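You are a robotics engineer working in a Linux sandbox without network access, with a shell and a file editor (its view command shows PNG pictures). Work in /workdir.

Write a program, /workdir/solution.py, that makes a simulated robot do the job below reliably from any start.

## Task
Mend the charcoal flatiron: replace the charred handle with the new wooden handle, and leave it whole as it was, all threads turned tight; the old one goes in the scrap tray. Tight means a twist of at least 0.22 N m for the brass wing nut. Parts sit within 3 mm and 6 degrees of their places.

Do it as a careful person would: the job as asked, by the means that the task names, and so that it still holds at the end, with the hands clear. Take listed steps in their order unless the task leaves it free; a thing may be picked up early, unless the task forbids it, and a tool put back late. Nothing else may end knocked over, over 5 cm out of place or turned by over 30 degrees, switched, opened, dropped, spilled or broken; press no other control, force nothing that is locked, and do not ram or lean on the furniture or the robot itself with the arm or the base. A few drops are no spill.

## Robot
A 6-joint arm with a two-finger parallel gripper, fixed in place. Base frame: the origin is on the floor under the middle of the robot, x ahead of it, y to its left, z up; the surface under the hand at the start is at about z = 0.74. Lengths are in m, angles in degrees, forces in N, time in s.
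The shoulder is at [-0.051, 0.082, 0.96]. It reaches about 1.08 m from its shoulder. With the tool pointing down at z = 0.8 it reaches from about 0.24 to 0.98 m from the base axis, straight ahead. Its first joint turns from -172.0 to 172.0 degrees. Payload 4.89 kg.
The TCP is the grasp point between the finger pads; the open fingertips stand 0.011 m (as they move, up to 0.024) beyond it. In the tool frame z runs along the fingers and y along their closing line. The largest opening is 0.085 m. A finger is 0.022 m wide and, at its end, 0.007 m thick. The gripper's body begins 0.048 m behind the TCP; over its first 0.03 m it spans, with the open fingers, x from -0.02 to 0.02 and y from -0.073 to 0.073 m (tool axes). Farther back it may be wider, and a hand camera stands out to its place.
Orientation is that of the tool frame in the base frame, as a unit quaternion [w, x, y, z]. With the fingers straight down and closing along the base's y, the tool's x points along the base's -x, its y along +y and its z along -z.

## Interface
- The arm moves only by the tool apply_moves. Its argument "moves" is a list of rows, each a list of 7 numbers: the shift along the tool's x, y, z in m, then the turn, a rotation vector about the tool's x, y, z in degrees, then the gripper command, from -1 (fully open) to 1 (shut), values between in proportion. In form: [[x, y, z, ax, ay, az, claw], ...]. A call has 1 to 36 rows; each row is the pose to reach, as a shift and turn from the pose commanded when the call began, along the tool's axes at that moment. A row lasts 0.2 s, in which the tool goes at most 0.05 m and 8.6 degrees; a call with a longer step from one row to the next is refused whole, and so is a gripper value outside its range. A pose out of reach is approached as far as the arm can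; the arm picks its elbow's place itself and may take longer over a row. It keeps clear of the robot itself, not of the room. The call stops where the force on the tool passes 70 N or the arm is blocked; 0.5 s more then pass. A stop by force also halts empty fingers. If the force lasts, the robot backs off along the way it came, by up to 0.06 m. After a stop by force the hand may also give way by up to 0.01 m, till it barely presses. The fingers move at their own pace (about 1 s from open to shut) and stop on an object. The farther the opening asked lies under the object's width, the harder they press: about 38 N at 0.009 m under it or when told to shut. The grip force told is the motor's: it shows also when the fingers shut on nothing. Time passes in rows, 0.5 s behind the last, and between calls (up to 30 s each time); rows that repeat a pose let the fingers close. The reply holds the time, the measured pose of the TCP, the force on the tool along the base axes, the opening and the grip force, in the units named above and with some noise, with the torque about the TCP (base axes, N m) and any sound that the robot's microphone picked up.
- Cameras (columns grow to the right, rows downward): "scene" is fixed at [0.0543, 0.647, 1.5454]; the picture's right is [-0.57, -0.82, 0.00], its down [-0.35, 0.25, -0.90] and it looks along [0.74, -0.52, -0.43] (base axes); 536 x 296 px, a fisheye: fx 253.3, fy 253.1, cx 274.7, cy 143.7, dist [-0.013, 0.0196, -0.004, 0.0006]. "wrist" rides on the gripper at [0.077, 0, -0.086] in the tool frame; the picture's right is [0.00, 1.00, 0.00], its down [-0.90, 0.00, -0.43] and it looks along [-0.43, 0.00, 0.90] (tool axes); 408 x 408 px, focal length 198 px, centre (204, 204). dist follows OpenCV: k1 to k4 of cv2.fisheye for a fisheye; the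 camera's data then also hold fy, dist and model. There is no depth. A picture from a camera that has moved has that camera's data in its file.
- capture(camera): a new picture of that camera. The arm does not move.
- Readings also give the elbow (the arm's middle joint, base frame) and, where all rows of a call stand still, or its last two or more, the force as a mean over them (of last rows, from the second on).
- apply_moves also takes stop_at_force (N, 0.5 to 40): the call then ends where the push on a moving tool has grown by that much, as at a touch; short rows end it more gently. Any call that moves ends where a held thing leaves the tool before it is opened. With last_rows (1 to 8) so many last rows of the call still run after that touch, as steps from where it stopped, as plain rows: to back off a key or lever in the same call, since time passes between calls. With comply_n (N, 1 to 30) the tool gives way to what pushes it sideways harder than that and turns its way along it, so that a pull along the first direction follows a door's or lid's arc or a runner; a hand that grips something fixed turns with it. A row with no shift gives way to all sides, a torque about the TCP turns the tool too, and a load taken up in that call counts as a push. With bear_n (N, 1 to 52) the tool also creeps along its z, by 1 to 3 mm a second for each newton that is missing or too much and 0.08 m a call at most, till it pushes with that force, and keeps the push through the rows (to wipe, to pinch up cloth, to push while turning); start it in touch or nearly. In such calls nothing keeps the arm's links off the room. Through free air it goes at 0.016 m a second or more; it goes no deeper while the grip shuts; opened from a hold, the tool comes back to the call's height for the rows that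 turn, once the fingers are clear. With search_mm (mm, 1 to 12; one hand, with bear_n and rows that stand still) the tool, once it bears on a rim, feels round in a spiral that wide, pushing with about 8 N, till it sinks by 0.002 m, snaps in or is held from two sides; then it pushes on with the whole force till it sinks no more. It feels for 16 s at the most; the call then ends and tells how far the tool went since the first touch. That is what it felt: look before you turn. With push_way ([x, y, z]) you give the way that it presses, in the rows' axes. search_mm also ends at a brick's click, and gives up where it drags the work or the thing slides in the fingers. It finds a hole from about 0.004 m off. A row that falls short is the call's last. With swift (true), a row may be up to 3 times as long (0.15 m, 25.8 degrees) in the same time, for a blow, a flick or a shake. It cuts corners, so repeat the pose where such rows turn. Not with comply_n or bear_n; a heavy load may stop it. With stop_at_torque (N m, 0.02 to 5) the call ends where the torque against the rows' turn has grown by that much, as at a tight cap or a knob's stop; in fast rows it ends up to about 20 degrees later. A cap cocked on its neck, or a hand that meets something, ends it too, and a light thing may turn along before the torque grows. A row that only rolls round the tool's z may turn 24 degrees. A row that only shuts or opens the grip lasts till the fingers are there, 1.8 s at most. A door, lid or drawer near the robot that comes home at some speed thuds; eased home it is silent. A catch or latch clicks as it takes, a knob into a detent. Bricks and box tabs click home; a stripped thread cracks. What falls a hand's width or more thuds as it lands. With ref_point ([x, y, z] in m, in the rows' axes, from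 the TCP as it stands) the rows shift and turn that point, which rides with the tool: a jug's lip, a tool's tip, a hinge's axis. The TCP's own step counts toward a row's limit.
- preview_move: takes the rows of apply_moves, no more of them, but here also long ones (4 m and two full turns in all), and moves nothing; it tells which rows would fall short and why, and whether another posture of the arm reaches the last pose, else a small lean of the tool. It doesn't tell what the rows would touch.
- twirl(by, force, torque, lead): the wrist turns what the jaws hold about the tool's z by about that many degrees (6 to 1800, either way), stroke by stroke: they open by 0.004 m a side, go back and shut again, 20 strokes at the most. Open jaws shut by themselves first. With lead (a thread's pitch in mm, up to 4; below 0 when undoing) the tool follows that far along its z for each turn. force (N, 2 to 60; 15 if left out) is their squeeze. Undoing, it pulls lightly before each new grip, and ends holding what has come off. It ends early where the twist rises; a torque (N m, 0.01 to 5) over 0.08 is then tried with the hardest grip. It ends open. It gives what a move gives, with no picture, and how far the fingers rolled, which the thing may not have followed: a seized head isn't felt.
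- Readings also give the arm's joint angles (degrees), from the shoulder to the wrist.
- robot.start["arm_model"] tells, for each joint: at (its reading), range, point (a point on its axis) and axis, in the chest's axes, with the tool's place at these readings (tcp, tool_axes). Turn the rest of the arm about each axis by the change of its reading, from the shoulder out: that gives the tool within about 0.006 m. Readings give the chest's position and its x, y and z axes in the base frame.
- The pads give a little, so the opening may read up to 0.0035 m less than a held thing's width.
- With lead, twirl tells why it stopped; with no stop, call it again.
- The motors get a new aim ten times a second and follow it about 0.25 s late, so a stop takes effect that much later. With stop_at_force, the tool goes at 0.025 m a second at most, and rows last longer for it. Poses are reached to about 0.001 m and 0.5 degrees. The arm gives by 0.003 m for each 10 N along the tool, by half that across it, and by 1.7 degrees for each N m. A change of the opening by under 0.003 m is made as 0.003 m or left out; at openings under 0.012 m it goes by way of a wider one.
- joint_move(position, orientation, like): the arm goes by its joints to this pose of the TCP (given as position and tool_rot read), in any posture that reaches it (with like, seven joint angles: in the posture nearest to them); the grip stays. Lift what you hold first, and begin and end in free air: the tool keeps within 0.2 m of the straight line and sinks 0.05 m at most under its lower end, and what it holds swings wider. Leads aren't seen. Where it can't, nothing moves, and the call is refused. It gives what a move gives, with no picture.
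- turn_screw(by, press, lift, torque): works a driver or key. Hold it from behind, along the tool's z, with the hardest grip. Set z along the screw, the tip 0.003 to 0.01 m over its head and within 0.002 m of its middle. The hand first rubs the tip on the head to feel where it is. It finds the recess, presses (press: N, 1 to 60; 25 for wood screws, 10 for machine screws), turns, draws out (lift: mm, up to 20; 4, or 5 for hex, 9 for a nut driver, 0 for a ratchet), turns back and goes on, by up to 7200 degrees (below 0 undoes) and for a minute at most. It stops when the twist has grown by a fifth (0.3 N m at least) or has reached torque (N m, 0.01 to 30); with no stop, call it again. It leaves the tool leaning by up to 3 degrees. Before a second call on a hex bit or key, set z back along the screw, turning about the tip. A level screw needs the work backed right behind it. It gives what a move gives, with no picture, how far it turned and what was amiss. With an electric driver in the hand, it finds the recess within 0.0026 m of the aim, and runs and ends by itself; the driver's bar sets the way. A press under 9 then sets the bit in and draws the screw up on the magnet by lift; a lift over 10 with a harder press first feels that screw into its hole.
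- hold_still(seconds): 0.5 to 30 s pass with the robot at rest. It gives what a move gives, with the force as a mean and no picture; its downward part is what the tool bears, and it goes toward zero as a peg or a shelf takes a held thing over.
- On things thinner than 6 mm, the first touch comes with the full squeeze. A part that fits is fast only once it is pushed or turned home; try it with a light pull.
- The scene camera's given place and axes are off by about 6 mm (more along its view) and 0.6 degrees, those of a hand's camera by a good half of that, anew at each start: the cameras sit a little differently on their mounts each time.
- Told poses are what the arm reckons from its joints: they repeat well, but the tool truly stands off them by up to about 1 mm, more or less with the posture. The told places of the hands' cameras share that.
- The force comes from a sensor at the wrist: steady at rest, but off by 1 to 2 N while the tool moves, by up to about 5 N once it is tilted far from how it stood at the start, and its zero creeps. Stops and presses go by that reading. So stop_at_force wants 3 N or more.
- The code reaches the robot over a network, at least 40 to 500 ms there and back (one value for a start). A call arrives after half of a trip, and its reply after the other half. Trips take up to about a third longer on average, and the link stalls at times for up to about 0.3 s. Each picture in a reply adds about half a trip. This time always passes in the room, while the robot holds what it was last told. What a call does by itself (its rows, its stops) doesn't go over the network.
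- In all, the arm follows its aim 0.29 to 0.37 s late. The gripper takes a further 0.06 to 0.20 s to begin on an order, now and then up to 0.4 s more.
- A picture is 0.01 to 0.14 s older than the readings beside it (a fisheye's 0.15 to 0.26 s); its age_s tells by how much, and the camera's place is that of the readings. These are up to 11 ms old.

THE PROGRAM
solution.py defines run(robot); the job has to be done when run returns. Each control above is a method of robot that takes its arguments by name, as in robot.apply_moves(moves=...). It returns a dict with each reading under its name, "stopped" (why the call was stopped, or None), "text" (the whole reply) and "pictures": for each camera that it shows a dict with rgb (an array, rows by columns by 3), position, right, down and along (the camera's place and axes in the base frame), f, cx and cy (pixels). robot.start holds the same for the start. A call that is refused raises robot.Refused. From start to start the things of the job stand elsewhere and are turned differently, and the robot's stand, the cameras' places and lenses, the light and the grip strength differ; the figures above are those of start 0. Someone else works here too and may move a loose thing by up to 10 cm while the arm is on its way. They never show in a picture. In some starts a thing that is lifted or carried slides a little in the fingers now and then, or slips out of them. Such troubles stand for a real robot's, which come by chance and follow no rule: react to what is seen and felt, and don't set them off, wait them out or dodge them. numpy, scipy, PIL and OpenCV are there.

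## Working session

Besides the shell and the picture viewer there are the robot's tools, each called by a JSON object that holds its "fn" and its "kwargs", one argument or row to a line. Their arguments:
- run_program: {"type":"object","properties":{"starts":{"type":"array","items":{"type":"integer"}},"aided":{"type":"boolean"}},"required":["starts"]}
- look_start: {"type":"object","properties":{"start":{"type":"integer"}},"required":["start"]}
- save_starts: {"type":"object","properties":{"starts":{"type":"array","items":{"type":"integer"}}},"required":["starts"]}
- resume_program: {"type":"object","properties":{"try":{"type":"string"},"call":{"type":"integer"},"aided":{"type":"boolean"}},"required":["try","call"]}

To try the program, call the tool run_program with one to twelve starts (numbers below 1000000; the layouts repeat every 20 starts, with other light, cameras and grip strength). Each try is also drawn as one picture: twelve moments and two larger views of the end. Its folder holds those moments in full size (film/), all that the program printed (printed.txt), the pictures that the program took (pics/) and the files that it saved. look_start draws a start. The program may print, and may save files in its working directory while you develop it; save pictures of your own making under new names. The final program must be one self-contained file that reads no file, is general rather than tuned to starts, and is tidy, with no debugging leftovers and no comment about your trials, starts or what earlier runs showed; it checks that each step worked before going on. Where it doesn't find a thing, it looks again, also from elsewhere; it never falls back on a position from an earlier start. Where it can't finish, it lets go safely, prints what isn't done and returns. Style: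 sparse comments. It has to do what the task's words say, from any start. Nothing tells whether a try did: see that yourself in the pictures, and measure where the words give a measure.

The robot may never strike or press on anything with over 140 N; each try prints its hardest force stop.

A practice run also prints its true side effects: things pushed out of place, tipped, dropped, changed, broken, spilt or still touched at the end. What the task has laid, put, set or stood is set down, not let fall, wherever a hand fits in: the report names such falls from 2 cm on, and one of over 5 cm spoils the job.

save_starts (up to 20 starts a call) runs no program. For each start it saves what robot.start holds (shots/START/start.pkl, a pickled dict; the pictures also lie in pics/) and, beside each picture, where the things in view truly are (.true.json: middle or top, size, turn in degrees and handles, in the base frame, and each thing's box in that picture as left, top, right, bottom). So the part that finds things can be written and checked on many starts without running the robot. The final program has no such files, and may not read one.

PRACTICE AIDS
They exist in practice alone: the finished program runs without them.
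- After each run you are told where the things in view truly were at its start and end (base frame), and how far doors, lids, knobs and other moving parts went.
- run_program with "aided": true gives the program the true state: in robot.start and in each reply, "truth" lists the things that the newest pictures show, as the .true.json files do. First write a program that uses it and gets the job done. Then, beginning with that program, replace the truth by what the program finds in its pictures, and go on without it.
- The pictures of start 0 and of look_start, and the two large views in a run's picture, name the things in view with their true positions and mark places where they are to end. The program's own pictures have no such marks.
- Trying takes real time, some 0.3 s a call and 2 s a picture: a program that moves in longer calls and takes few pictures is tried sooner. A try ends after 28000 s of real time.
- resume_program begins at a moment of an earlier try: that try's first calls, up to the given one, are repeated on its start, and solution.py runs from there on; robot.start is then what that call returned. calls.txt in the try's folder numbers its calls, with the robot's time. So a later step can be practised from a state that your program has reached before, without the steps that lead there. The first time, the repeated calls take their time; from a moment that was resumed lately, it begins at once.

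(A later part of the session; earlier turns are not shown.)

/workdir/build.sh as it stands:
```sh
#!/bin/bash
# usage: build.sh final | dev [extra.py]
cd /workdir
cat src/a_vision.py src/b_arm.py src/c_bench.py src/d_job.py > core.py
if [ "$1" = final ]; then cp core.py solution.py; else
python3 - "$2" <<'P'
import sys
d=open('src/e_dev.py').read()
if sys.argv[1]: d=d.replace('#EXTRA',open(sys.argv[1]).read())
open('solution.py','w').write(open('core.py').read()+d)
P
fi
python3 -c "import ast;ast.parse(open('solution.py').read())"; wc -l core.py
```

```bash
cd /workdir && cat src/d_job.py; cat src/e_dev.py
```

```text
# ---------------------------------------------------------------- the job

NUT_GRIP = 0.0285  # of the TCP above a nut's foot
WING_LAG = 24  # degrees that the wings trail a grip on the hub
START_ANGLE = 28  # a nut started with its wings at this angle ends tight with them along the handle
TIGHT = 0.36


def handle_grips(handle, leans, shifts=(0, -0.025, 0.025)):
    """Each grip's cost, the tool's pose, and that pose in the frame of the face opposite to the hand."""
    flat = rolled(handle, wrap(np.degrees(np.arctan2(-handle.R[2, 1], handle.R[2, 2])), 90))
    base = handle if stands(handle) else flat @ base_of(Body(handle.shape, flat))
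    for yaw, lean, shift, lift in product((0, 180), leans, shifts, (0, 0.002, 0.004)):
        grip = low_grip(yaw, lean, [shift, 0, lift])
        if (base @ grip).tilt > 125:
            yield abs(lean) / 50 + 20 * abs(shift) + 100 * lift, straightened(base @ grip, PADS), grip


class Job(Bench):
    def run(self):
        steps = [('finding the flatiron', self.find_iron), ('measuring it', self.calibrate)]
        steps += [('taking a wing nut off', lambda x=x: self.remove_nut(x)) for x in STUDS]
        steps += [('putting the charred handle in the tray', self.scrap_old_handle),
                  ('fitting the new handle', self.fit_new_handle)]
        steps += [('screwing a wing nut on tight', lambda x=x: self.fit_nut(x)) for x in STUDS]
        steps += [('checking that the charred handle lies in the tray', self.scrap_old_handle)]
        for k, (name, step) in enumerate(steps):
            if not self.attempt(name, step):
                print('Not done:', '; '.join(name for name, _ in steps[k:]))
                return
        print('The flatiron is mended.')

    def attempt(self, name, step):
        """Repeats a step, each time from an empty hand, till it reports its end."""
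        mishaps = 0
        for _ in range(24):
            try:
                if step():
                    return True
            except (Mishap, self.arm.robot.Refused) as mishap:
                print(f'While {name}: {mishap}')
                self.withdraw()
                if (mishaps := mishaps + 1) == 10:
                    break
        return False

    # ------------------------------------------------------------ the wing nuts

    def stroke(self, nut, sense, most, by_hub=False, pull=0.0):
        """Grips the nut anew and turns it; sense 1 tightens. Returns the nut's new pose and the angle."""
        arm = self.arm
        back = arm.aim.yaw - nut.yaw - (0 if by_hub else 90)
        start = wrap(sense * (arm.wrist + back) + ROLL_LIMIT - 90, 180) - ROLL_LIMIT + 90
        back, angle = sense * start - arm.wrist, min(most, ROLL_LIMIT - start)
        end, shut = back + sense * angle, SHUT if by_hub else PINCH
        x, y, z = arm.aim.local(nut.p + NUT_GRIP * UP)
        rows = [[0, 0, 0, 0, 0, 0, WIDE], [x, y, z, 0, 0, 0, WIDE]]
        rows += [[x, y, z, 0, 0, a, WIDE] for a in [*roll_steps(0, back), back]]
        rows += [[x, y, z, 0, 0, back, shut], [x, y, z - pull, 0, 0, back, shut]]
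        rows += [[x, y, z - pull, 0, 0, a, shut] for a in [*roll_steps(back, end), end, end, end]]
        arm.run(rows)
        recentred = nut.p + at_height(np.clip(arm.force, -6, 6) * 0.08 * MM, -sense * angle / 360 * PITCH)
        return level(nut.yaw - sense * angle, recentred), angle

    def wings_held(self):
        return self.arm.gripping and self.arm.opening > 0.0335

    def let_go_and_look(self, x):
        self.arm.jaws(WIDE)
        self.arm.move(Pose(self.arm.aim.R, self.stud(x, 0.06)))
        view = self.arm.look()
        self.arm.tare()
        self.track_iron(view)
        nut = self.nut_on(x, view)
        if not nut:
            raise Mishap('the wing nut was not made out on its stud')
        return nut

    def remove_nut(self, x):
        arm = self.arm
        self.survey()
        nut = self.look_at_stud(x)
        if not nut:
            return not self.nut_on(x, self.look_from(self.iron.yaw, self.stud(x, 0.07), WIDE))
        self.stroke(nut, -1, WING_LAG + 40, by_hub=True)
        nut = self.let_go_and_look(x)
        for _ in range(2 * THREAD_TURNS + 6):
            nut, _ = self.stroke(nut, -1, 180, pull=2 * MM)
            if not self.wings_held():
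                raise Mishap('the fingers slid off the wings')
            if not arm.bear(-2, 4.5 * MM):
                break
            arm.move(Pose(arm.aim.R, nut.p + NUT_GRIP * UP))
        else:
            raise Mishap('the wing nut does not come off')
        if arm.move(arm.aim.raised(0.015), step=2 * MM, stop_at_force=8) and arm.force[2] < -4:
            raise Mishap('the wing nut is still on its thread')
        self.held = Body(NUT, tool_down(90, NUT_GRIP * UP).inverse())
        arm.move(arm.aim.raised(0.015))
        self.look_at_held()
        self.put_aside()
        return True

    def find_nut(self, near):
        """Looks closely at each brass spot in turn, the nearest first, and at the iron's lid."""
        tried = []
        for k, view in enumerate(self.overviews()):
            spots = [body for body in self.loose if body.shape is NUT] + list(self.detect(view, NUT))
            for rough in sorted(spots, key=lambda nut: apart(nut.p, near)):
                if all(apart(rough.p, p) > 0.02 for p in tried):
                    tried.append(rough.p)
                    nut = self.examine_nut(rough)
                    if nut and (nut.support > 0.5 or self.board.covers(nut.p, -0.03)):
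                        return nut
            if k % 3 == 0 and (nut := self.nut_on_lid()):
                return nut
        raise Mishap('no loose wing nut is in sight')

    def take_nut(self, near):
        """Takes an upright nut by its wings, or else brings one nearer to lying that way; tells which it did."""
        nut = self.find_nut(near)
        if nut.tilt < 45:
            options = [(0, [nut @ tool_down(yaw, NUT_GRIP * UP)]) for yaw in (90, -90)]
        else:
            tips = self.floor_at(nut.world([0, 0, 0.010])) - 3.5 * MM * UP
            yaws = [bearing(-nut.R[:, 2])] if nut.tilt < 170 else [nut.yaw + 90, nut.yaw - 90]
            options = [(0, [low_grip(yaw, 0, tips)]) for yaw in yaws]
        if nut.support < 0.5 or not (best := self.choose(options, WIDE, nut)):
            return self.free_nut(nut)
        self.take(nut, best[0][0], PINCH)
        if nut.tilt > 45:
            self.put_aside(low_grip(0, 68))
        return nut.tilt < 45

    def free_nut(self, nut):
        """Grips a nut any way that the fingers fit, and sets it down in the open."""
        middle = nut.world([0, 0, 0.007])
        lid = self.iron.p[2] - LID_DROP
        spot = at_height(middle, lid) if middle[2] > lid else self.floor_at(middle)
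        options = [(abs(lean) / 100 + 30 * abs(aside), [level(yaw, spot) @ low_grip(0, lean, [aside, 0, 0])])
                   for yaw, lean, aside in product(range(0, 360, 15), (0, 12, -12, -25, 30, 60), (0, -0.007, 0.007))]
        if not (best := self.choose(options, WIDER, nut)):
            raise Mishap('the fingers do not fit round the wing nut')
        self.take(Body(NUT, Pose(p=spot)), best[0][0], SHUT, blind=True)
        self.put_aside()

    def start_nut(self, x):
        """Sets the held nut on the stud and turns it till the thread holds. Returns its pose and the angle."""
        arm = self.arm
        for _ in range(3):
            tool = level(self.iron.yaw + START_ANGLE, self.stud(x, STUD_HEIGHT)) @ self.held.inverse()
            wings = START_ANGLE + (0 if -ROLL_LIMIT < arm.roll_at(tool) < 180 - ROLL_LIMIT else 180)

            def on_stud():
                nut = level(self.iron.yaw + wings, self.stud(x, STUD_HEIGHT))
                return straightened(nut @ self.held.inverse(), self.held.p)

            self.travel(on_stud().raised(0.012))
            view, seen = self.look_at_held()
            self.track_iron(view, [seen])
            if seen.tilt > 12 or abs(self.held.p[0]) > 0.006 or not self.wings_held():
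                raise Mishap('the wing nut sits askew in the fingers')
            arm.move(on_stud().raised(0.005))
            if not arm.touch(0.012, force=3, step=MM):
                raise Mishap('the stud was not felt under the wing nut')
            angle, axis, start = min(150, ROLL_LIMIT - arm.wrist), self.stud(x), arm.aim
            arc = [start.inverse() @ level(-a, axis) @ Pose(start.R, start.p - axis)
                   for a in [*np.linspace(0, angle, 20)[1:], angle, angle]]
            arm.run([[*step.p, *rotation_vector(step.R), PINCH] for step in arc])
            pressed = arm.aim
            if arm.bear(-2.5, 7.5 * MM):
                arm.move(pressed.raised(MM))
                self.held = None
                return level(self.iron.yaw + wings - angle, self.stud(x, STUD_HEIGHT - 1.4 * MM)), angle
        raise Mishap('the thread does not catch')

    def tighten(self, x):
        """Turns the nut by its hub till it is tight, and on to where the wings lie along the handle if that is near."""
        arm = self.arm
        for _ in range(2 * THREAD_TURNS + 4):
            nut = self.let_go_and_look(x)
            self.stroke(nut, 1, 10, by_hub=True)
            while arm.gripping and arm.wrist < ROLL_LIMIT - 3:
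                to_line = (arm.aim.yaw + WING_LAG - self.iron.yaw) % 180
                if arm.twist > TIGHT and (arm.twist > 0.75 or not 2 < to_line < 25):
                    return
                step = 20 if arm.twist < 0.12 else np.clip(to_line, 2, 7)
                arm.roll(min(step, ROLL_LIMIT - arm.wrist), settle=2)
        raise Mishap('the wing nut does not get tight')

    def fit_nut(self, x):
        arm = self.arm
        self.survey()
        nut = self.look_at_stud(x)
        if nut and nut.p[2] > self.stud(x)[2] + 4 * MM:
            self.remove_nut(x)
            return False
        if not nut:
            if not self.take_nut(self.stud(x)):
                return False
            nut, turned = self.start_nut(x)
            while (left := 360 * THREAD_TURNS - 40 - turned) > 30:
                nut, angle = self.stroke(nut, 1, min(180, left))
                turned += angle
                if not self.wings_held() or arm.twist > 0.15:
                    break
        self.tighten(x)
        if abs(self.let_go_and_look(x).p[2] - self.stud(x)[2]) > 2.5 * MM:
            raise Mishap('the wing nut is not down on the handle')
        return True

    # ------------------------------------------------------------ the handles

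    def take_handle(self, handle, targets):
        """Takes the handle for one of the targets and returns that, or else only moves it into the open."""
        options = [(cost, [tool, target @ grip], target) for target in targets
                   for cost, tool, grip in handle_grips(handle, (0, -15, 15, -25, 30))]
        if not (best := self.choose(options, WIDE, handle)):
            return self.free_handle(handle)
        self.take(handle, best[0][0], SHUT)
        return best[1]

    def free_handle(self, handle):
        """Lays a handle down in the open; one that stands is gripped from its top side, to lie upright."""
        grips = handle_grips(handle, [45] if stands(handle) else (0, -15, 15, 30), (0, -0.025, 0.025, -0.06, 0.06))
        if not (best := self.choose([(cost, [tool]) for cost, tool, _ in grips], WIDE, handle)):
            return self.push_clear(handle)
        self.take(handle, best[0][0], SHUT)
        self.look_at_held()
        self.put_aside()

    def push_clear(self, handle):
        """Pushes a handle along its length, out of a place where the fingers do not fit round it."""
        arm, options = self.arm, []
        hands = [(abs(lean) / 200 + abs(tip) / 100 + 20 * abs(aside),
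                  Pose(rotation(0, tip, 0), [0, aside, MM + abs(tip) / 8 * MM]) @ low_grip(side, lean))
                 for side, lean, tip, aside in product((90, -90), (0, 12, -12, 25), (0, -25, 25), (0, -0.007, 0.007))]
        for yaw, way in product((0, 180), (0.04, 0.08, 0.12, 0.16)):
            track = level(handle.yaw + yaw, centre(handle))
            line = track.world([[x - HANDLE_HALF_LENGTH, 0, 0] for x in np.linspace(-0.024, way - 0.008, 5)])
            height = max([self.floor_at(p)[2] for p in line] + [handle.corners()[:, 2].min()])
            moved = track.world([[way, 0, 0], [way + HANDLE_HALF_LENGTH, 0, 0]])
            room = np.minimum(self.clearance(moved, handle), 0.08)
            if room.min() > 0.012:
                cost = way - 20 * room[0] + (not self.board.covers(moved[0]))
                options += [(cost + more, [level(track.yaw, at_height(p, height)) @ hand for p in line])
                            for more, hand in hands]
        if not (best := self.choose(options, SHUT, handle)):
            raise Mishap(f'the fingers do not fit round the {handle.shape.name}')
        first, *_, last = best[0]
        self.travel(first.backed(0.05), SHUT)
        arm.move(first, step=0.004, stop_at_force=6)
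        if np.linalg.norm(arm.aim.p - first.p) < 0.008:
            arm.move(Pose(arm.aim.R, arm.aim.p + last.p - first.p), step=0.005, stop_at_force=8)
        arm.move(arm.aim.backed(0.05), step=0.012)

    def in_tray(self, handle):
        return self.tray.covers(handle.corners()) and handle.corners()[:, 2].max() < self.tray.p[2] + 0.04

    def scrap_old_handle(self):
        arm = self.arm
        handle = self.find_handle(OLD)
        if not self.tray:
            self.tray = next((tray for view in self.overviews() for tray in self.detect(view, TRAY, 0.45)), None)
            raise Mishap('the tray was not in sight')
        if self.in_tray(handle):
            self.overview()
            return True
        if self.seated(handle):
            handle = Body(OLD, self.iron)
        if target := self.take_handle(handle, [self.tray @ level(yaw, TRAY_FLOOR * UP) for yaw in (90, -90)]):
            self.travel((target @ self.natural_grip()).raised(0.09))
            view, seen = self.look_at_held()
            tray = next(view.spots(TRAY, self.tray, (0.12, 0.12), 0.3, [seen, *self.bulk()]), None)
            if not tray:
                raise Mishap('the tray has moved')
            yaw, self.tray = target.yaw + wrap(tray.yaw + 90 - target.yaw, 180), tray
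            self.set_down(level(yaw, tray.p + TRAY_FLOOR * UP) @ self.natural_grip())
        return False

    def stand_on_end(self, handle):
        """A handle that lies wrong is stood on its end, where it can be gripped from its top side."""
        options = [(cost, [tool]) for cost, tool, _ in handle_grips(handle, (-20, -30))]
        if not (best := self.choose(options, WIDE, handle)):
            return self.free_handle(handle)
        self.take(handle, best[0][0], SHUT)
        self.look_at_held()
        upper_end = np.sign(self.held.R[0, 0])
        standing = Pose(rotation(0, -90 * upper_end, 0), HANDLE_HALF_LENGTH * UP) @ Pose(p=-CORE)
        self.put_aside(standing @ self.held.inverse(), [standing @ low_grip(0 if upper_end > 0 else 180, 45)])

    def fit_new_handle(self):
        arm = self.arm
        handle = self.find_handle(NEW)
        if self.seated(handle):
            return True
        if not stands(handle) and base_of(handle).tilt > 45:
            self.stand_on_end(handle)
            return False
        target = self.take_handle(handle, [self.iron @ level(yaw) for yaw in (0, 180)])
        if not target:
            return False
        flip = level(wrap(target.yaw - self.iron.yaw))

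        def on_posts():
            return straightened(self.iron @ flip @ self.held.inverse(), self.held.p)

        if abs(arm.opening - HANDLE_WIDTH) > 1.2 * MM:
            raise Mishap('the new handle sits askew in the fingers')
        for search in (False, True):
            self.travel(on_posts().raised(STUD_HEIGHT + 0.012))
            view, seen = self.look_at_held()
            self.track_iron(view, [seen])
            tool = on_posts()
            arm.move(tool.raised(STUD_HEIGHT + 0.005))
            arm.touch(STUD_HEIGHT + 0.01, force=5, step=2 * MM)
            if search and arm.tool.p[2] > tool.p[2] + 0.012:
                arm.run([[0, 0, 0, 0, 0, 0, SHUT]] * 4, bear_n=8, search_mm=3, push_way=list(-UP @ arm.aim.R))
                arm.aim = arm.tool
            elif 0.003 < arm.tool.p[2] - tool.p[2] < 0.015:
                arm.bear(10, 0.015)
            if arm.tool.p[2] < tool.p[2] + 0.005:
                break
            arm.move(arm.aim.raised(0.025), step=0.005)
        else:
            raise Mishap('the new handle does not go over the studs')
        arm.move(Pose(arm.aim.R, at_height(arm.aim.p, arm.tool.p[2])))
        self.let_go()
        self.note(Body(NEW, self.iron))
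        return False


def run(robot):
    Job(robot).run()


# ================================================================ development wrapper
import pickle, sys, time, traceback
_log = open('log.txt', 'w'); _shots = []; _truth = [None]
def log(*a): print(*a, file=_log, flush=True)
def _who():
    f = sys._getframe(2); names = []
    while f:
        if isinstance(f.f_locals.get('self'), (Job, Arm)) and f.f_code.co_name not in ('run', 'attempt', 'wrapped'): names.append(f.f_code.co_name)
        f = f.f_back
    return '.'.join(reversed(names))
def _fmt(b):
    if b is None: return 'None'
    s = f"{b.shape.name} p{np.round(b.p*1000,1)} y{b.yaw:.1f} t{b.tilt:.1f} s{b.support:.2f}"
    c = b.world(np.mean([np.vstack(b.shape.parts).min(0), np.vstack(b.shape.parts).max(0)], 0))
    T = [t for t in (_truth[0] or []) if b.shape.name.split()[0] in t['name'] and 'centre' in t]
    if T and b.support:
        t = min(T, key=lambda t: np.linalg.norm(c - t['centre'])); s += f"  TRUE d{np.round((c-t['centre'])*1000,1)} y{t['yaw']} t{t['tilt']}"
    return s
class _Robot:
    def __init__(s, robot):
        s.r, s.Refused, s.start, s.n = robot, robot.Refused, dict(robot.start), 0
        if 'arm_model' not in s.start:
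            s.start = dict(robot.hold_still(seconds=0.5)); s.start['arm_model'] = {'point': [[0.06, 0, 0]]}
            s.start['pictures'] = robot.capture(camera='wrist')['pictures']
        s.last = s.start
    def __getattr__(s, name):
        def call(**kw):
            r = getattr(s.r, name)(**kw); s.n += 1
            if name == 'capture':
                _truth[0] = r.get('truth'); _shots.append(dict(s.last, pictures=r['pictures'], truth=r.get('truth'), tag=_who()))
                log(f'#{s.n} SHOT {len(_shots)-1} {_who()}')
            else:
                s.last = r
                extra = [l.replace("the force on the tool changed by as much as was asked; the commanded pose now lies on the row's line, as far along as the tool got", 'force')[:200] for l in r['text'].split('\n') if l.split(':')[0] not in ('t','position','tool_rot','contact_force','moment','opening','grip_force','joint angles','elbow','chest position','chest axes','mean force',"joints allow a turn about the tool's z of")]
                if name != 'hold_still':
                    w, x, y, z = r['tool_rot']; P = Pose(Rotation.from_quat([x, y, z, w]).as_matrix(), r['position'])
                    log(f"#{s.n} t{r['t']:.0f} {_who()} p{np.round(P.p*1000,1)} y{wrap(P.yaw+180):.1f} l{180-P.tilt:.1f} j{r['joint angles'][6]:.0f} F{np.round(np.array(r.get('mean force', r['contact_force'])),1)} M{r['moment'][2]} o{r['opening']*1000:.1f} g{r['grip_force']:.0f}", *extra)
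            return r
        return call
_best_fit = best_fit
def best_fit(views, shape, guesses, *a, **k):
    b = _best_fit(views, shape, guesses, *a, **k); log('      fit', _fmt(b)); return b
def _wrap(name):
    f = getattr(Job, name)
    def wrapped(self, *a, **k):
        try: return f(self, *a, **k)
        except Mishap as e: log('!!!! MISHAP', name, e); raise
        finally:
            if name in ('calibrate', 'track_iron', 'survey') and self.iron: log('      iron', _fmt(self.iron), '| tray', _fmt(self.tray))
            if name == 'calibrate': log('      eye', self.arm.eye.R.tolist(), self.arm.eye.p.tolist()); _eyes.append((self.arm.eye.R, self.arm.eye.p, self.iron.R, self.iron.p.copy()))
            if name == 'look_at_held': log('      held', np.round(self.held.p*1000,1), np.round(rotation_vector(self.held.R),1))
    setattr(Job, name, wrapped)
_eyes = []
for _n in ('calibrate', 'track_iron', 'survey', 'look_at_held', 'remove_nut', 'fit_nut', 'scrap_old_handle', 'fit_new_handle', 'find_iron'): _wrap(_n)
def main(job): job.run()
#EXTRA
def run(robot):
    r = _Robot(robot)
    try: main(Job(r))
    except Exception: traceback.print_exc(file=sys.stdout)
    finally:
        print('t', r.last['t']); pickle.dump(dict(shots=_shots, eyes=_eyes), open('shots.pkl', 'wb'))
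```

```bash
cd /workdir && ./build.sh dev && cat mock.py && cat lg.sh && cat x_drop.py && cat dv.py && ls runs
```

```text
1328 core.py
import pickle,time,sys
from core import *
import core
class Fake:
    class Refused(Exception): pass
    def __init__(s,n):
        s.start=pickle.load(open(f'shots/{n}/start.pkl','rb')); s.r=dict(s.start); s.arm=None; s.t=0
        w,x,y,z=s.r['tool_rot']; s.P=Pose(Rotation.from_quat([x,y,z,w]).as_matrix(),s.r['position']); s.verbose=False; s.width=.085
    def apply_moves(s,moves,**o):
        assert 1<=len(moves)<=36
        prev=Pose()
        for m in moves:
            q=Pose(rotation(*m[3:6]),m[:3]); d=prev.inverse()@q; rv=rotation_vector(d.R)
            assert np.linalg.norm(d.p)<=0.05 and (np.linalg.norm(rv)<=8.6 or np.linalg.norm(rv[:2])<1e-3),(d.p,rv)
            prev=q
        s.P=s.P@prev; s.t+=0.2*len(moves)+.7
        x,y,z,w=Rotation.from_matrix(s.P.R).as_quat(); wd=(1-moves[-1][6])/2*.085
        s.r=dict(s.r,position=s.P.p.tolist(),tool_rot=[w,x,y,z],stopped=None,text='',opening=max(wd,.028),grip_force=30*(wd<.028))
        s.r['joint angles']=[0]*6+[s.arm.roll_at(s.P)]
        if s.verbose: print('   ',sys._getframe(4).f_code.co_name,len(moves),np.round(s.P.p*1000),'yaw %.0f lean %.0f j %.0f'%(wrap(s.P.yaw+180),180-s.P.tilt,s.r['joint angles'][-1]))
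        return s.r
def job(n,iron,yaw):
    f=Fake(n); j=Job(f); f.arm=j.arm
    j.iron=Body(IRON,level(yaw,[*iron,.872])); j.board=Body(BOARD,j.iron@Pose(p=[0.006,0.01,-.12])); j.tray=Body(TRAY,j.iron@level(0,[-.229,.005,-.12]))
    j.arm.look=lambda:None; j.look_at_held=lambda:(None,None)
    def touch(depth,**k): j.arm.move(j.arm.aim.raised(-.03)); return True
    j.arm.touch=touch
    def bf(views,shape,guesses,*a,**k):
        b=Body(shape,list(guesses)[0]); b.support=1; return b
    core.best_fit=bf
    return j,f
if __name__=='__main__':
  for n,iron,yaw in ((0,(.426,.655),180),(7,(.476,.705),180),(5,(.326,.755),180),(6,(.645,.376),-90),(1,(.376,-.645),180)):
    j,f=job(n,iron,yaw); f.verbose=len(sys.argv)>1 and n==int(sys.argv[1])
    def do(name,fn):
        t=time.time(); t0=f.t
        try: r=fn(); msg=''
        except Mishap as e: r=None; msg='MISHAP '+str(e); j.held=None
        print(n,name,'cpu %.1f sim %.0f'%(time.time()-t,f.t-t0),msg,[(b.shape.name[:3],np.round(j.iron.local(b.p)*1000).astype(int).tolist(),int(b.tilt)) for b in j.loose]); return r
    fl=lambda x,y,yaw=0: j.iron@level(yaw,[x,y,-.12])
    j.loose=[Body(OLD,j.iron),Body(NEW,fl(.25,0,40))]
    do('overview',j.overview)
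    for x in STUDS:
        j.travel(tool_down(bearing(j.outward())+50,j.stud(x,.07)),PINCH); j.held=Body(NUT,tool_down(90,NUT_GRIP*UP).inverse())
        do('nut aside',j.put_aside)
    t=do('take old',lambda:j.take_handle(Body(OLD,j.iron),[j.tray@level(y,TRAY_FLOOR*UP) for y in (90,-90)]))
    do('tray',lambda:(j.travel((t@j.natural_grip()).raised(.09)),j.set_down(t@j.natural_grip())))
    h=Body(NEW,rolled(fl(.25,0,40),180)); j.note(h)
    do('looks',lambda:[j.look_at(centre(h),bearing(j.outward())+s,45,.18) for s in(-60,60)])
    do('stand',lambda:j.stand_on_end(h)); h=j.loose[-1]
    do('looks',lambda:[j.look_at(centre(h),bearing(j.outward())+s,45,.18) for s in(-60,60)])
    do('lay',lambda:j.take_handle(h,[j.iron]))
    for side in (1,-1):
        h=Body(NEW,fl(-.01,side*.07)); j.note(h); do('beside',lambda:j.take_handle(h,[j.iron]))
    h=Body(NEW,j.iron@level(0,[0,.03,-LID_DROP])); j.note(h); t=do('lid',lambda:j.take_handle(h,[j.iron]))
    if j.held: do('posts',lambda:j.travel((j.iron@j.held.inverse()).raised(.035))); j.held=None; j.note(Body(NEW,j.iron)); j.arm.move(j.arm.aim.raised(.05))
    for nm,p in (('wall',fl(0,.063)),('wall',fl(0,-.063)),('under',j.iron@Pose(p=[0,0,-LID_DROP])),('heel',fl(-.11,0))):
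        j.loose=[b for b in j.loose if b.shape is not NUT]; do(nm,lambda:j.free_nut(Body(NUT,p)))
    nut=Body(NUT,fl(.2,0,30)@Pose(rotation(99,0,0),[0,.007,.0079])); nut.support=1; j.find_nut=lambda near:nut
    do('right',lambda:j.take_nut(None))
#!/bin/bash
# lg.sh run from to [width]: condensed log
sed -E 's/<lambda>\.//; s/\.look_from//; s/\.overviews//; s/\.overview//; s/ \| tray.*//; s/; the commanded pose is now the measured one//; s/\.travel(\.move)?\.follow//; s/\.follow//; s/\.move//; s/ M-?0\.0[0-9]? / /; s/  +/ /g; s/\[ /[/g; s/[a-z_]+\.([a-z_]+\.[a-z_]+ p\[)/\1/g; s/[a-z_]+\.([a-z_]+\.[a-z_]+ p\[)/\1/g' runs/$1/log.txt | grep -n "" | sed -n "$2,$3p" | grep -v "work board\|iron flatiron\|SHOT.*survey" | grep -E "${5:-.}" | cut -c1-${4:-150}
def drop(job, rng, xs, ys):
    arm = job.arm
    for _ in range(50):
        p = job.iron.world([rng.uniform(*xs), rng.uniform(*ys), 0.095])
        tool = tool_down(rng.uniform(0, 360) if rng.random() < .5 else job.iron.yaw + rng.choice([0, 180]), p, rng.uniform(-15, 15)) @ Pose(rotation(rng.uniform(-12, 12), 0, 0))
        if arm.reaches(tool, 0.03): break
    job.travel(tool); job.held = None; arm.jaws(0.06); log('==== DROP', np.round(job.iron.local(p) * 1000))
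def main(job):
    seed = int(job.arm.robot.start['pictures']['wrist']['rgb'].sum()); rng = np.random.default_rng(seed)
    job.attempt('find', job.find_iron); job.attempt('cal', job.calibrate)
    def hstep():
        h = job.find_handle(NEW)
        if not stands(h) and base_of(h).tilt > 45: job.stand_on_end(h); return False
        if not job.take_handle(h, [job.iron @ level(a, [0.25, 0, -0.05]) for a in (0, 180)]): return False
        log('==== GOT HANDLE', job.arm.opening); drop(job, rng, (0.05, 0.25), (-0.07, 0.07)); return True
    def nstep():
        job.survey()
        if not job.take_nut(job.iron.p): return False
        job.look_at_held(); log('==== GOT NUT', job.arm.opening); drop(job, rng, (0.0, 0.22), (-0.07, 0.07)); return True
    def timed(step):
        def f():
            if job.arm.reading['t'] > 620: raise SystemError('time')
            return step()
        return f
    print('mode', 'handle' if seed % 2 else 'nut')
    if seed % 2 == 0: job.attempt('rm', lambda: job.remove_nut(STUDS[1]))
    with suppress(SystemError):
        while job.attempt('test', timed(hstep if seed % 2 else nstep)): print('ok', job.arm.reading['t'])
import pickle, numpy as np, cv2, importlib
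from core import *
import core
def load(run):
    d=pickle.load(open(f'runs/{run}/shots.pkl','rb')); return d
def view(d,i):
    x=d['shots'][i]; w,a,b,c=x['tool_rot']
    tool=Pose(Rotation.from_quat([a,b,c,w]).as_matrix(),x['position'])
    if d['eyes']: eye=Pose(d['eyes'][0][0],d['eyes'][0][1])
    else:
        p=x['pictures']['wrist']; eye=tool.inverse()@Pose(np.column_stack([p[k] for k in('right','down','along')]),p['position'])
    return View(x['pictures']['wrist'],tool,x['opening'],eye)
def iron(d): return Body(IRON,Pose(d['eyes'][0][2],d['eyes'][0][3]))
def truth(d,i,name): return [t for t in d['shots'][i]['truth'] if name in t['name'] and 'centre' in t]
def crop(v,bodies,c=None,half=40,k=8,pts=True,raw=None):
    im=np.clip(v.rgb if raw is None else raw,0,255).astype(np.uint8)
    if im.ndim==2: im=np.dstack([im]*3)
    if c is None: c=v.project(bodies[0].corners()).mean(0)
    x0,y0=int(c[0]-half),int(c[1]-half)
    M=np.float32([[k,0,-x0*k+(k-1)/2],[0,k,-y0*k+(k-1)/2]])
    out=cv2.warpAffine(im,M,(2*half*k,2*half*k),flags=cv2.INTER_NEAREST)
    for b in bodies:
        p,n=v.outline(b,v.screens)
        if len(p)==0: continue
        px=v.project(b.world(p)); f,s=v.edges(px,n,b.shape.hues,2)
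        for q,ff,nn,ss in zip(px,f,n,s):
            ok=ss>14 and abs((ff-q)@nn)<0.7
            cv2.circle(out,tuple(np.int32(q*k+M[:,2])),2,(0,255,0) if ok else (255,0,0) if ss>14 else (255,0,255),-1)
    return out
def tile(ims,cols=3,name='my/m.png'):
    h=max(i.shape[0] for i in ims); w=max(i.shape[1] for i in ims); rows=-(-len(ims)//cols)
    o=np.zeros((rows*h,cols*w,3),np.uint8)
    for k,i in enumerate(ims): o[k//cols*h:k//cols*h+i.shape[0],k%cols*w:k%cols*w+i.shape[1]]=i
    cv2.imwrite(name,o[...,::-1])
002_start1
003_start0
004_start0
005_start0
006_start0
007_start0
008_start0
008_start1
008_start6
008_start7
009_start0
009_start6
009_start7
010_start0
011_start0
012_start1
012_start11
012_start14
012_start15
012_start16
012_start18
012_start2
012_start3
012_start5
012_start7
012_start8
012_start9
013_start0
013_start1
013_start14
013_start7
014_start15
014_start16
014_start18
014_start2
014_start3
014_start5
014_start6
014_start8
015_start1
015_start10
015_start12
015_start15
015_start17
015_start2
015_start4
015_start6
015_start7
015_start9
016_start15
016_start4
017_start20
017_start21
017_start23
017_start25
017_start28
017_start31
017_start33
017_start34
018_start21
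018_start28
018_start34
```

```bash
cd /workdir && sed -i 's/nut.support > 0.5 or self.board/nut.support > 0.45 or self.board/; s/if nut.support < 0.5 or not (best/if nut.support < 0.45 or not (best/' src/d_job.py && ./build.sh dev && timeout 500 python3 mock.py 2>&1 | cut -c1-170 | grep -E "MISHAP|Error|Traceback|line|overview|right" 
```

```text
1328 core.py
0 overview cpu 0.0 sim 4  [('cha', [0, 0, 0], 0), ('new', [250, 0, -120], 0)]
0 right cpu 0.5 sim 26  [('cha', [-229, 5, -116], 0), ('new', [0, 0, 0], 0), ('win', [151, 110, -120], 0), ('win', [246, 47, -113], 31)]
7 overview cpu 0.0 sim 3  [('cha', [0, 0, 0], 0), ('new', [250, 0, -120], 0)]
7 wall cpu 0.4 sim 0 MISHAP the fingers do not fit round the wing nut [('cha', [-229, 5, -116], 0), ('new', [0, 0, 0], 0)]
7 heel cpu 0.4 sim 0 MISHAP the fingers do not fit round the wing nut [('cha', [-229, 5, -116], 0), ('new', [0, 0, 0], 0)]
7 right cpu 0.4 sim 21  [('cha', [-229, 5, -116], 0), ('new', [0, 0, 0], 0), ('win', [221, 47, -113], 30)]
5 overview cpu 0.0 sim 4  [('cha', [0, 0, 0], 0), ('new', [250, 0, -120], 0)]
5 wall cpu 0.4 sim 0 MISHAP the fingers do not fit round the wing nut [('cha', [-229, 5, -116], 0), ('new', [0, 0, 0], 0)]
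5 right cpu 0.5 sim 26  [('cha', [-229, 5, -116], 0), ('new', [0, 0, 0], 0), ('win', [151, 110, -120], 0), ('win', [292, 112, -113], 30)]
6 overview cpu 0.0 sim 3  [('cha', [0, 0, 0], 0), ('new', [250, 0, -120], 0)]
6 right cpu 0.4 sim 23  [('cha', [-229, 5, -116], 0), ('new', [0, 0, 0], 0), ('win', [199, -90, -120], 0), ('win', [298, -20, -113], 30)]
1 overview cpu 0.0 sim 3  [('cha', [0, 0, 0], 0), ('new', [250, 0, -120], 0)]
1 wall cpu 0.5 sim 0 MISHAP the fingers do not fit round the wing nut [('cha', [-229, 5, -116], 0), ('new', [0, 0, 0], 0)]
1 right cpu 0.5 sim 22  [('cha', [-229, 5, -116], 0), ('new', [0, 0, 0], 0), ('win', [199, -90, -120], 0), ('win', [294, -86, -113], 30)]
```

{"fn": "run_program", "kwargs": {
  "starts": [40,41,42,43,44,45,46,47,48,49],
  "aided": true
}}

```text
start 40: the program ran to its end; ended at 900 s after 345 calls; force stops 0; side effects: none; picture: runs/019_start40/film.png
truly, at the start (base frame, m): new wooden handle middle [0.13, 0.685, 0.762], turned 159.0 degrees; brass wing nut middle [0.358, 0.655, 0.897], turned 0.0 degrees; charred handle middle [0.426, 0.655, 0.882], turned 0.0 degrees; scrap top [0.655, 0.65, 0.756], turned 0.0 degrees
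truly, at the end (base frame, m): new wooden handle middle [0.427, 0.655, 0.882], turned -180.0 degrees; brass wing nut middle [0.358, 0.655, 0.897], turned 2.0 degrees; brass wing nut middle [0.494, 0.655, 0.897], turned -7.0 degrees; charred handle middle [0.652, 0.652, 0.766], turned -90.0 degrees; scrap top [0.655, 0.65, 0.756], turned 0.0 degrees; charcoal flatiron middle [0.412, 0.655, 0.823], turned 0.0 degrees; teal work board middle [0.42, 0.645, 0.746], turned 0.0 degrees; scrap tray middle [0.655, 0.65, 0.764], turned 0.0 degrees
The flatiron is mended.
t 899.7

start 41: the program ran to its end; ended at 868 s after 347 calls; force stops 0; side effects: none; picture: runs/019_start41/film.png
truly, at the start (base frame, m): new wooden handle middle [0.143, -0.736, 0.762], turned -45.0 degrees; brass wing nut middle [0.308, -0.645, 0.897], turned 0.0 degrees; brass wing nut middle [0.444, -0.645, 0.897], turned 0.0 degrees; charred handle middle [0.376, -0.645, 0.882], turned 0.0 degrees; scrap top [0.605, -0.65, 0.756], turned 0.0 degrees
truly, at the end (base frame, m): new wooden handle middle [0.377, -0.645, 0.882], turned 0.0 degrees; brass wing nut middle [0.309, -0.645, 0.897], turned 173.0 degrees; brass wing nut middle [0.445, -0.645, 0.897], turned -178.0 degrees; charred handle middle [0.602, -0.648, 0.766], turned 90.0 degrees; scrap top [0.605, -0.65, 0.756], turned 0.0 degrees; charcoal flatiron middle [0.363, -0.645, 0.823], turned 0.0 degrees; teal work board middle [0.37, -0.655, 0.746], turned 0.0 degrees; scrap tray middle [0.605, -0.65, 0.764], turned 0.0 degrees
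The flatiron is mended.
t 867.2

start 42: the program ran to its end; ended at 898 s after 406 calls; force stops 0; side effects: none; picture: runs/019_start42/film.png
truly, at the start (base frame, m): new wooden handle middle [0.099, 0.731, 0.762], turned -7.0 degrees; brass wing nut middle [0.308, 0.655, 0.897], turned 0.0 degrees; brass wing nut middle [0.444, 0.655, 0.897], turned 0.0 degrees; charred handle middle [0.376, 0.655, 0.882], turned 0.0 degrees; scrap top [0.605, 0.65, 0.756], turned 0.0 degrees; charcoal flatiron middle [0.363, 0.655, 0.823], turned 0.0 degrees; teal work board middle [0.37, 0.645, 0.746], turned 0.0 degrees
truly, at the end (base frame, m): new wooden handle middle [0.377, 0.655, 0.882], turned 0.0 degrees; brass wing nut middle [0.309, 0.655, 0.897], turned 3.0 degrees; brass wing nut middle [0.445, 0.655, 0.897], turned 2.0 degrees; charred handle middle [0.604, 0.65, 0.766], turned 90.0 degrees; scrap top [0.605, 0.65, 0.756], turned 0.0 degrees; charcoal flatiron middle [0.363, 0.655, 0.823], turned 0.0 degrees; teal work board middle [0.37, 0.645, 0.746], turned 0.0 degrees; scrap tray middle [0.605, 0.65, 0.764], turned 0.0 degrees
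While putting the charred handle in the tray: the held thing touched too early
The flatiron is mended.
t 897.5

start 43: the program ran to its end; ended at 1047 s after 424 calls; force stops 0; side effects: none; picture: runs/019_start43/film.png
truly, at the start (base frame, m): new wooden handle middle [0.118, 0.757, 0.762], turned -125.0 degrees; brass wing nut middle [0.444, 0.655, 0.897], turned 0.0 degrees; charred handle middle [0.376, 0.655, 0.882], turned 0.0 degrees; scrap top [0.605, 0.65, 0.756], turned 0.0 degrees
truly, at the end (base frame, m): new wooden handle middle [0.377, 0.656, 0.882], turned 180.0 degrees; brass wing nut middle [0.308, 0.656, 0.897], turned 2.0 degrees; brass wing nut middle [0.444, 0.655, 0.897], turned 2.0 degrees; charred handle middle [0.604, 0.635, 0.766], turned 90.0 degrees; scrap top [0.605, 0.65, 0.756], turned 0.0 degrees; charcoal flatiron middle [0.363, 0.656, 0.823], turned 0.0 degrees; teal work board middle [0.37, 0.645, 0.746], turned 0.0 degrees; scrap tray middle [0.605, 0.65, 0.764], turned 0.0 degrees
While putting the charred handle in the tray: the held thing touched too early
The flatiron is mended.
t 1046.2

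start 44: the program ran to its end; ended at 921 s after 380 calls; force stops 0; side effects: none; picture: runs/019_start44/film.png
truly, at the start (base frame, m): new wooden handle middle [0.145, 0.592, 0.762], turned 1.0 degrees; brass wing nut middle [0.358, 0.655, 0.897], turned 0.0 degrees; charred handle middle [0.426, 0.655, 0.882], turned 0.0 degrees; scrap top [0.655, 0.65, 0.756], turned 0.0 degrees
truly, at the end (base frame, m): new wooden handle middle [0.427, 0.656, 0.882], turned 0.0 degrees; brass wing nut middle [0.358, 0.655, 0.897], turned 3.0 degrees; brass wing nut middle [0.494, 0.655, 0.897], turned 2.0 degrees; charred handle middle [0.654, 0.652, 0.766], turned -90.0 degrees; scrap top [0.655, 0.65, 0.756], turned 0.0 degrees; charcoal flatiron middle [0.413, 0.655, 0.823], turned 0.0 degrees; teal work board middle [0.42, 0.645, 0.746], turned 0.0 degrees; scrap tray middle [0.655, 0.65, 0.764], turned 0.0 degrees
While putting the charred handle in the tray: the tray has moved
The flatiron is mended.
t 920.2

start 45: the program ran to its end; ended at 794 s after 341 calls; force stops 0; side effects: none; picture: runs/019_start45/film.png
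truly, at the start (base frame, m): new wooden handle middle [0.069, 0.74, 0.762], turned -135.0 degrees; brass wing nut middle [0.258, 0.755, 0.897], turned 0.0 degrees; brass wing nut middle [0.394, 0.755, 0.897], turned 0.0 degrees; charred handle middle [0.326, 0.755, 0.882], turned 0.0 degrees; scrap top [0.555, 0.75, 0.756], turned 0.0 degrees; charcoal flatiron middle [0.313, 0.755, 0.823], turned 0.0 degrees; teal work board middle [0.32, 0.745, 0.746], turned 0.0 degrees
truly, at the end (base frame, m): new wooden handle middle [0.327, 0.755, 0.882], turned 180.0 degrees; brass wing nut middle [0.395, 0.755, 0.897], turned 3.0 degrees; brass wing nut middle [0.259, 0.755, 0.897], turned 3.0 degrees; charred handle middle [0.553, 0.752, 0.766], turned 90.0 degrees; scrap top [0.555, 0.75, 0.756], turned 0.0 degrees; charcoal flatiron middle [0.313, 0.755, 0.823], turned 0.0 degrees; teal work board middle [0.32, 0.745, 0.746], turned 0.0 degrees; scrap tray middle [0.555, 0.75, 0.764], turned 0.0 degrees
The flatiron is mended.
t 793.7

start 46: the program ran to its end; ended at 1378 s after 679 calls; force stops 0; side effects: none; picture: runs/019_start46/film.png
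truly, at the start (base frame, m): new wooden handle middle [0.688, 0.116, 0.762], turned 36.0 degrees; brass wing nut middle [0.645, 0.308, 0.897], turned 90.0 degrees; brass wing nut middle [0.645, 0.444, 0.897], turned 90.0 degrees; charred handle middle [0.645, 0.376, 0.882], turned 90.0 degrees; scrap top [0.65, 0.605, 0.756], turned 90.0 degrees; charcoal flatiron middle [0.645, 0.362, 0.823], turned 90.0 degrees; teal work board middle [0.655, 0.37, 0.746], turned 90.0 degrees
truly, at the end (base frame, m): new wooden handle middle [0.688, 0.116, 0.762], turned 36.0 degrees; charred handle middle [0.697, 0.164, 0.762], turned 32.0 degrees; scrap top [0.65, 0.605, 0.756], turned 90.0 degrees; scrap tray middle [0.65, 0.605, 0.764], turned 90.0 degrees; charcoal flatiron middle [0.645, 0.363, 0.823], turned 90.0 degrees; teal work board middle [0.655, 0.37, 0.746], turned 90.0 degrees; small t-shirt middle [0.612, 0.85, 0.772], its own corners (two of the hem, then the upper outer ends) [[0.709, 0.879, 0.746], [0.621, 0.892, 0.742], [0.541, 0.922, 0.743], [0.647, 0.756, 0.741]], the middle of its top edge [0.512, 0.815, 0.749], 23% lying open
While putting the charred handle in the tray: the held thing touched too early
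While putting the charred handle in the tray: the held thing touched too early
While putting the charred handle in the tray: the held thing touched too early
While putting the charred handle in the tray: the held thing touched too early
While putting the charred handle in the tray: the held thing touched too early
While putting the charred handle in the tray: the charred handle is not in sight
While putting the charred handle in the tray: the charred handle is not in sight
While putting the charred handle in the tray: the charred handle is not in sight
While putting the charred handle in the tray: the charred handle has moved
While putting the charred handle in the tray: the charred handle is not in sight
Not done: putting the charred handle in the tray; fitting the new handle; screwing a wing nut on tight; screwing a wing nut on tight; checking that the charred handle lies in the tray
t 1378.0

start 47: the program ran to its end; ended at 884 s after 385 calls; force stops 0; side effects: none; picture: runs/019_start47/film.png
truly, at the start (base frame, m): new wooden handle middle [0.297, 0.609, 0.762], turned 76.0 degrees; brass wing nut middle [0.408, 0.705, 0.897], turned 0.0 degrees; brass wing nut middle [0.544, 0.705, 0.897], turned 0.0 degrees; charred handle middle [0.476, 0.705, 0.882], turned 0.0 degrees; scrap top [0.705, 0.7, 0.756], turned 0.0 degrees
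truly, at the end (base frame, m): new wooden handle middle [0.477, 0.705, 0.882], turned 0.0 degrees; brass wing nut middle [0.409, 0.705, 0.897], turned 2.0 degrees; brass wing nut middle [0.545, 0.705, 0.897], turned -178.0 degrees; charred handle middle [0.703, 0.703, 0.766], turned 90.0 degrees; scrap top [0.705, 0.7, 0.756], turned 0.0 degrees; charcoal flatiron middle [0.463, 0.705, 0.823], turned 0.0 degrees; teal work board middle [0.47, 0.695, 0.746], turned 0.0 degrees; scrap tray middle [0.705, 0.7, 0.764], turned 0.0 degrees
While taking a wing nut off: stopped in row 8: the held thing left the tool; the commanded pose is now the measured one
The flatiron is mended.
t 884.1

start 48: the program ran to its end; ended at 958 s after 402 calls; force stops 0; side effects: none; picture: runs/019_start48/film.png
truly, at the start (base frame, m): new wooden handle middle [0.597, 0.046, 0.762], turned 40.0 degrees; brass wing nut middle [0.645, 0.308, 0.897], turned 90.0 degrees; brass wing nut middle [0.645, 0.444, 0.897], turned 90.0 degrees; charred handle middle [0.645, 0.376, 0.882], turned 90.0 degrees; scrap top [0.65, 0.605, 0.756], turned 90.0 degrees
truly, at the end (base frame, m): new wooden handle middle [0.645, 0.377, 0.882], turned 90.0 degrees; brass wing nut middle [0.645, 0.445, 0.897], turned -88.0 degrees; brass wing nut middle [0.645, 0.309, 0.897], turned -88.0 degrees; charred handle middle [0.652, 0.604, 0.766], turned 180.0 degrees; scrap top [0.65, 0.605, 0.756], turned 90.0 degrees; charcoal flatiron middle [0.645, 0.363, 0.823], turned 90.0 degrees; teal work board middle [0.655, 0.37, 0.746], turned 90.0 degrees; scrap tray middle [0.65, 0.605, 0.764], turned 90.0 degrees
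While putting the charred handle in the tray: the held thing touched too early
The flatiron is mended.
t 957.3

start 49: the program ran to its end; ended at 1399 s after 604 calls; force stops 0; side effects: none; picture: runs/019_start49/film.png
truly, at the start (base frame, m): new wooden handle middle [0.03, 0.737, 0.762], turned 137.0 degrees; brass wing nut middle [0.258, 0.705, 0.897], turned 0.0 degrees; brass wing nut middle [0.394, 0.705, 0.897], turned 0.0 degrees; charred handle middle [0.326, 0.705, 0.882], turned 0.0 degrees; scrap top [0.555, 0.7, 0.756], turned 0.0 degrees
truly, at the end (base frame, m): new wooden handle middle [0.327, 0.705, 0.882], turned 180.0 degrees; brass wing nut middle [0.258, 0.705, 0.897], turned 3.0 degrees; brass wing nut middle [0.394, 0.705, 0.897], turned 3.0 degrees; charred handle middle [0.553, 0.703, 0.766], turned -90.0 degrees; scrap top [0.555, 0.7, 0.756], turned 0.0 degrees; charcoal flatiron middle [0.313, 0.705, 0.823], turned 0.0 degrees; teal work board middle [0.32, 0.695, 0.746], turned 0.0 degrees; scrap tray middle [0.555, 0.7, 0.764], turned 0.0 degrees
While putting the charred handle in the tray: the held thing touched too early
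While putting the charred handle in the tray: the held thing touched too early
While putting the charred handle in the tray: the held thing touched too early
While putting the charred handle in the tray: the held thing touched too early
While putting the charred handle in the tray: the held thing touched too early
The flatiron is mended.
t 1398.8
```

```bash
cd /workdir; for s in 42 46; do n=$(grep -n "touched too early" runs/019_start$s/log.txt | head -1 | cut -d: -f1); echo == $s; ./lg.sh 019_start$s $((n-24)) $((n+3)) 190; done
```

```text
== 42
143:#131 t321 examine_handle.look_at p[366.9 650.4 1000.3] y21.7 l13.3 j34 F[0.2 -0.1 0. ] o85.1 g0
144:#132 t324 examine_handle.look_at p[358.2 673.6 965.8] y-39.8 l24.9 j104 F[-0.3 1. 1. ] o85.1 g0
145:#134 SHOT 16 scrap_old_handle.find_handle.examine_handle.look_at.look
146:#135 t329 examine_handle.look_at p[361.8 633.6 965.9] y60.5 l25.0 j-7 F[-0.9 -0.5 -0.2] o85.1 g0
147:#137 SHOT 17 scrap_old_handle.find_handle.examine_handle.look_at.look
148: fit charred handle p[376.5 655.1 871.4] y-179.7 t1.0 s0.87 TRUE d[0.5 -0.1 -0.3] y0.0 t0
149:#138 t334 take_handle.take p[376.7 655.2 946.9] y0.3 l0.3 j53 F[0.4 -0.3 0.1] o47.2 g0
150:#140 SHOT 18 scrap_old_handle.take_handle.take.look
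151: fit charred handle p[376.3 654.6 871.3] y-179.8 t0.0 s0.88 TRUE d[0.3 -0.4 -0.4] y0.0 t0
152:#141 t337 take_handle.take p[375.4 655.2 942.8] y0.5 l0.1 j53 F[0.5 -0.1 0. ] o47.2 g0
153:#142 t340 take_handle.take p[376.3 654.4 897.7] y0.5 l0.2 j53 F[0.2 -0.4 -0.3] o47.2 g0
154:#143 t342 take.jaws p[376.3 654.4 897.7] y0.5 l0.2 j53 F[0.3 -0.3 -0.1] o28.1 g35
155:#144 t344 take.lift p[376.2 654.2 928. ] y0.5 l0.2 j53 F[0.5 -0.5 -0.5] o28.1 g36
156:#145 t345 scrap_old_handle p[376.1 654.2 967.7] y0.5 l0.2 j53 F[0.5 -0.1 -0.8] o28.1 g36
157:#146 t348 scrap_old_handle p[604.8 651.6 891.5] y-89.9 l0.1 j131 F[0.1 -0.2 -0.7] o28.1 g35
158:#147 t349 scrap_old_handle p[605.2 651.9 872.6] y-89.8 l0.1 j131 F[0.5 -0.5 -0.5] o28.1 g36
159:#149 SHOT 19 scrap_old_handle.look_at_held.look
160: fit charred handle p[605. 652.1 844.3] y90.2 t0.1 s0.97 TRUE d[0. 0.1 -2.4] y-90.0 t0
161: held [0.2 -0.2 27.5] [-180. 0. 0.2]
162:#150 t352 scrap_old_handle.set_down p[600.6 705. 817.6] y-89.8 l0.1 j134 F[0.7 -0.2 -0.3] o28.1 g36
163:#151 t353 scrap_old_handle.set_down p[601.1 704.7 813.2] y-89.8 l0.1 j134 F[0.5 -0.6 -0.6] o28.1 g36
164:#152 t355 set_down.touch p[601.2 704.8 801.6] y-89.8 l0.1 j134 F[0.6 -0.6 0.1] o28.1 g36 stopped in row 7: force
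165:#153 t357 touch.bear p[601.2 705. 801.4] y-89.8 l0.1 j134 F[0.1 -0.7 1.7] o28.1 g36
166:#154 t358 touch.bear p[601.6 705.4 801. ] y-89.8 l0.3 j134 F[-0.5 -1.9 4.4] o28.1 g35
167:!!!! MISHAP scrap_old_handle the held thing touched too early
168:#155 t360 withdraw.lift p[601.5 705.1 828.6] y-89.8 l0.1 j134 F[0.5 -0.5 -1.3] o28.1 g36
169:#157 SHOT 20 withdraw.look_at_held.look
170: fit charred handle p[601.2 705.2 801.2] y90.2 t0.3 s0.95 TRUE d[-0.8 0.2 -1.5] y-90.0 t0
== 46
140: fit charred handle p[652.9 370.1 851.8] y-88.7 t4.0 s0.55 TRUE d[8.5 -7.3 -19.9] y90.0 t0
141:#131 t342 examine_handle.look_at p[627.3 366.7 964.3] y30.3 l25.2 j-10 F[-0.2 -0.3 0.1] o85.3 g0
142:#133 SHOT 16 scrap_old_handle.find_handle.examine_handle.look_at.look
143:#134 t347 examine_handle.look_at p[662.6 366.2 963.5] y150.2 l24.9 j-139 F[-1.1 0.5 -0.2] o85.3 g0
144:#136 SHOT 17 scrap_old_handle.find_handle.examine_handle.look_at.look
145: fit charred handle p[645.1 377.4 871.9] y-89.7 t0.2 s0.91 TRUE d[0. 0.4 0.2] y90.0 t0
146:#137 t354 take_handle.take p[654.6 371.8 955.5] y26.8 l12.2 j-6 F[-0.2 0.1 -0.1] o47.3 g0
147:#138 t359 take_handle.take p[645.6 376.7 947.8] y-89.7 l0.2 j111 F[-0.9 -0.2 -0.2] o47.3 g0
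148:#140 SHOT 18 scrap_old_handle.take_handle.take.look
149: fit charred handle p[645. 376.7 871.4] y-89.7 t0.0 s0.97 TRUE d[0. -0.3 -0.3] y90.0 t0
150:#141 t361 take_handle.take p[645.8 376.7 942.8] y-89.6 l0.2 j111 F[-0.7 -0.1 0.6] o47.3 g0
151:#142 t364 take_handle.take p[645.7 376.7 897.6] y-89.6 l0.2 j111 F[0. -0.3 0.3] o47.3 g0
152:#143 t366 take.jaws p[645.7 376.7 897.6] y-89.6 l0.2 j111 F[-0.3 -0.2 0.6] o28.1 g39
153:#144 t369 take.lift p[645.5 376.7 927.9] y-89.6 l0.2 j111 F[-0.8 0.3 -0.6] o28.1 g39
154:#145 t370 scrap_old_handle p[645.6 376.8 967.8] y-89.6 l0.2 j111 F[-0.7 -0.1 -0.7] o28.1 g39
155:#146 t373 scrap_old_handle p[655.5 608.6 871.7] y0.2 l0.1 j36 F[-0.4 -0.4 -0.2] o28.1 g39
156:#148 SHOT 19 scrap_old_handle.look_at_held.look
157: fit charred handle p[655.7 608.5 844.8] y0.2 t0.1 s0.97 TRUE d[-0.3 0.5 -1.9] y180.0 t0
158: held [-0.1 -0.2 27.1] [-1.000e-01 -1.799e+02 0.000e+00]
159:#149 t377 scrap_old_handle.set_down p[601.7 604.3 817.6] y0.1 l0.1 j38 F[0. 0.6 0.1] o28.1 g39
160:#150 t378 scrap_old_handle.set_down p[602. 604.2 812.4] y0.1 l0.1 j38 F[-0.4 0.3 -0.1] o28.1 g39
161:#151 t380 set_down.touch p[601.7 604.3 801. ] y0.1 l0.2 j38 F[-0.2 0. 0. ] o28.1 g40 stopped in row 8: force
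162:#152 t382 touch.bear p[601.8 604.3 800.8] y0.1 l0.2 j38 F[0.2 0. 1.8] o28.1 g39
163:#153 t384 touch.bear p[601.8 604.3 800.6] y0.1 l0.3 j38 F[0.2 -0. 4.1] o28.1 g39
164:!!!! MISHAP scrap_old_handle the held thing touched too early
165:#154 t386 withdraw.lift p[601.9 604.6 828.3] y0.1 l0.1 j38 F[-0.2 -0.2 -0.5] o28.1 g39
166:#156 SHOT 20 withdraw.look_at_held.look
167: fit charred handle p[602. 604.5 801.4] y0.2 t0.6 s0.94 TRUE d[0.1 0.5 -1.3] y-180.0 t1
```

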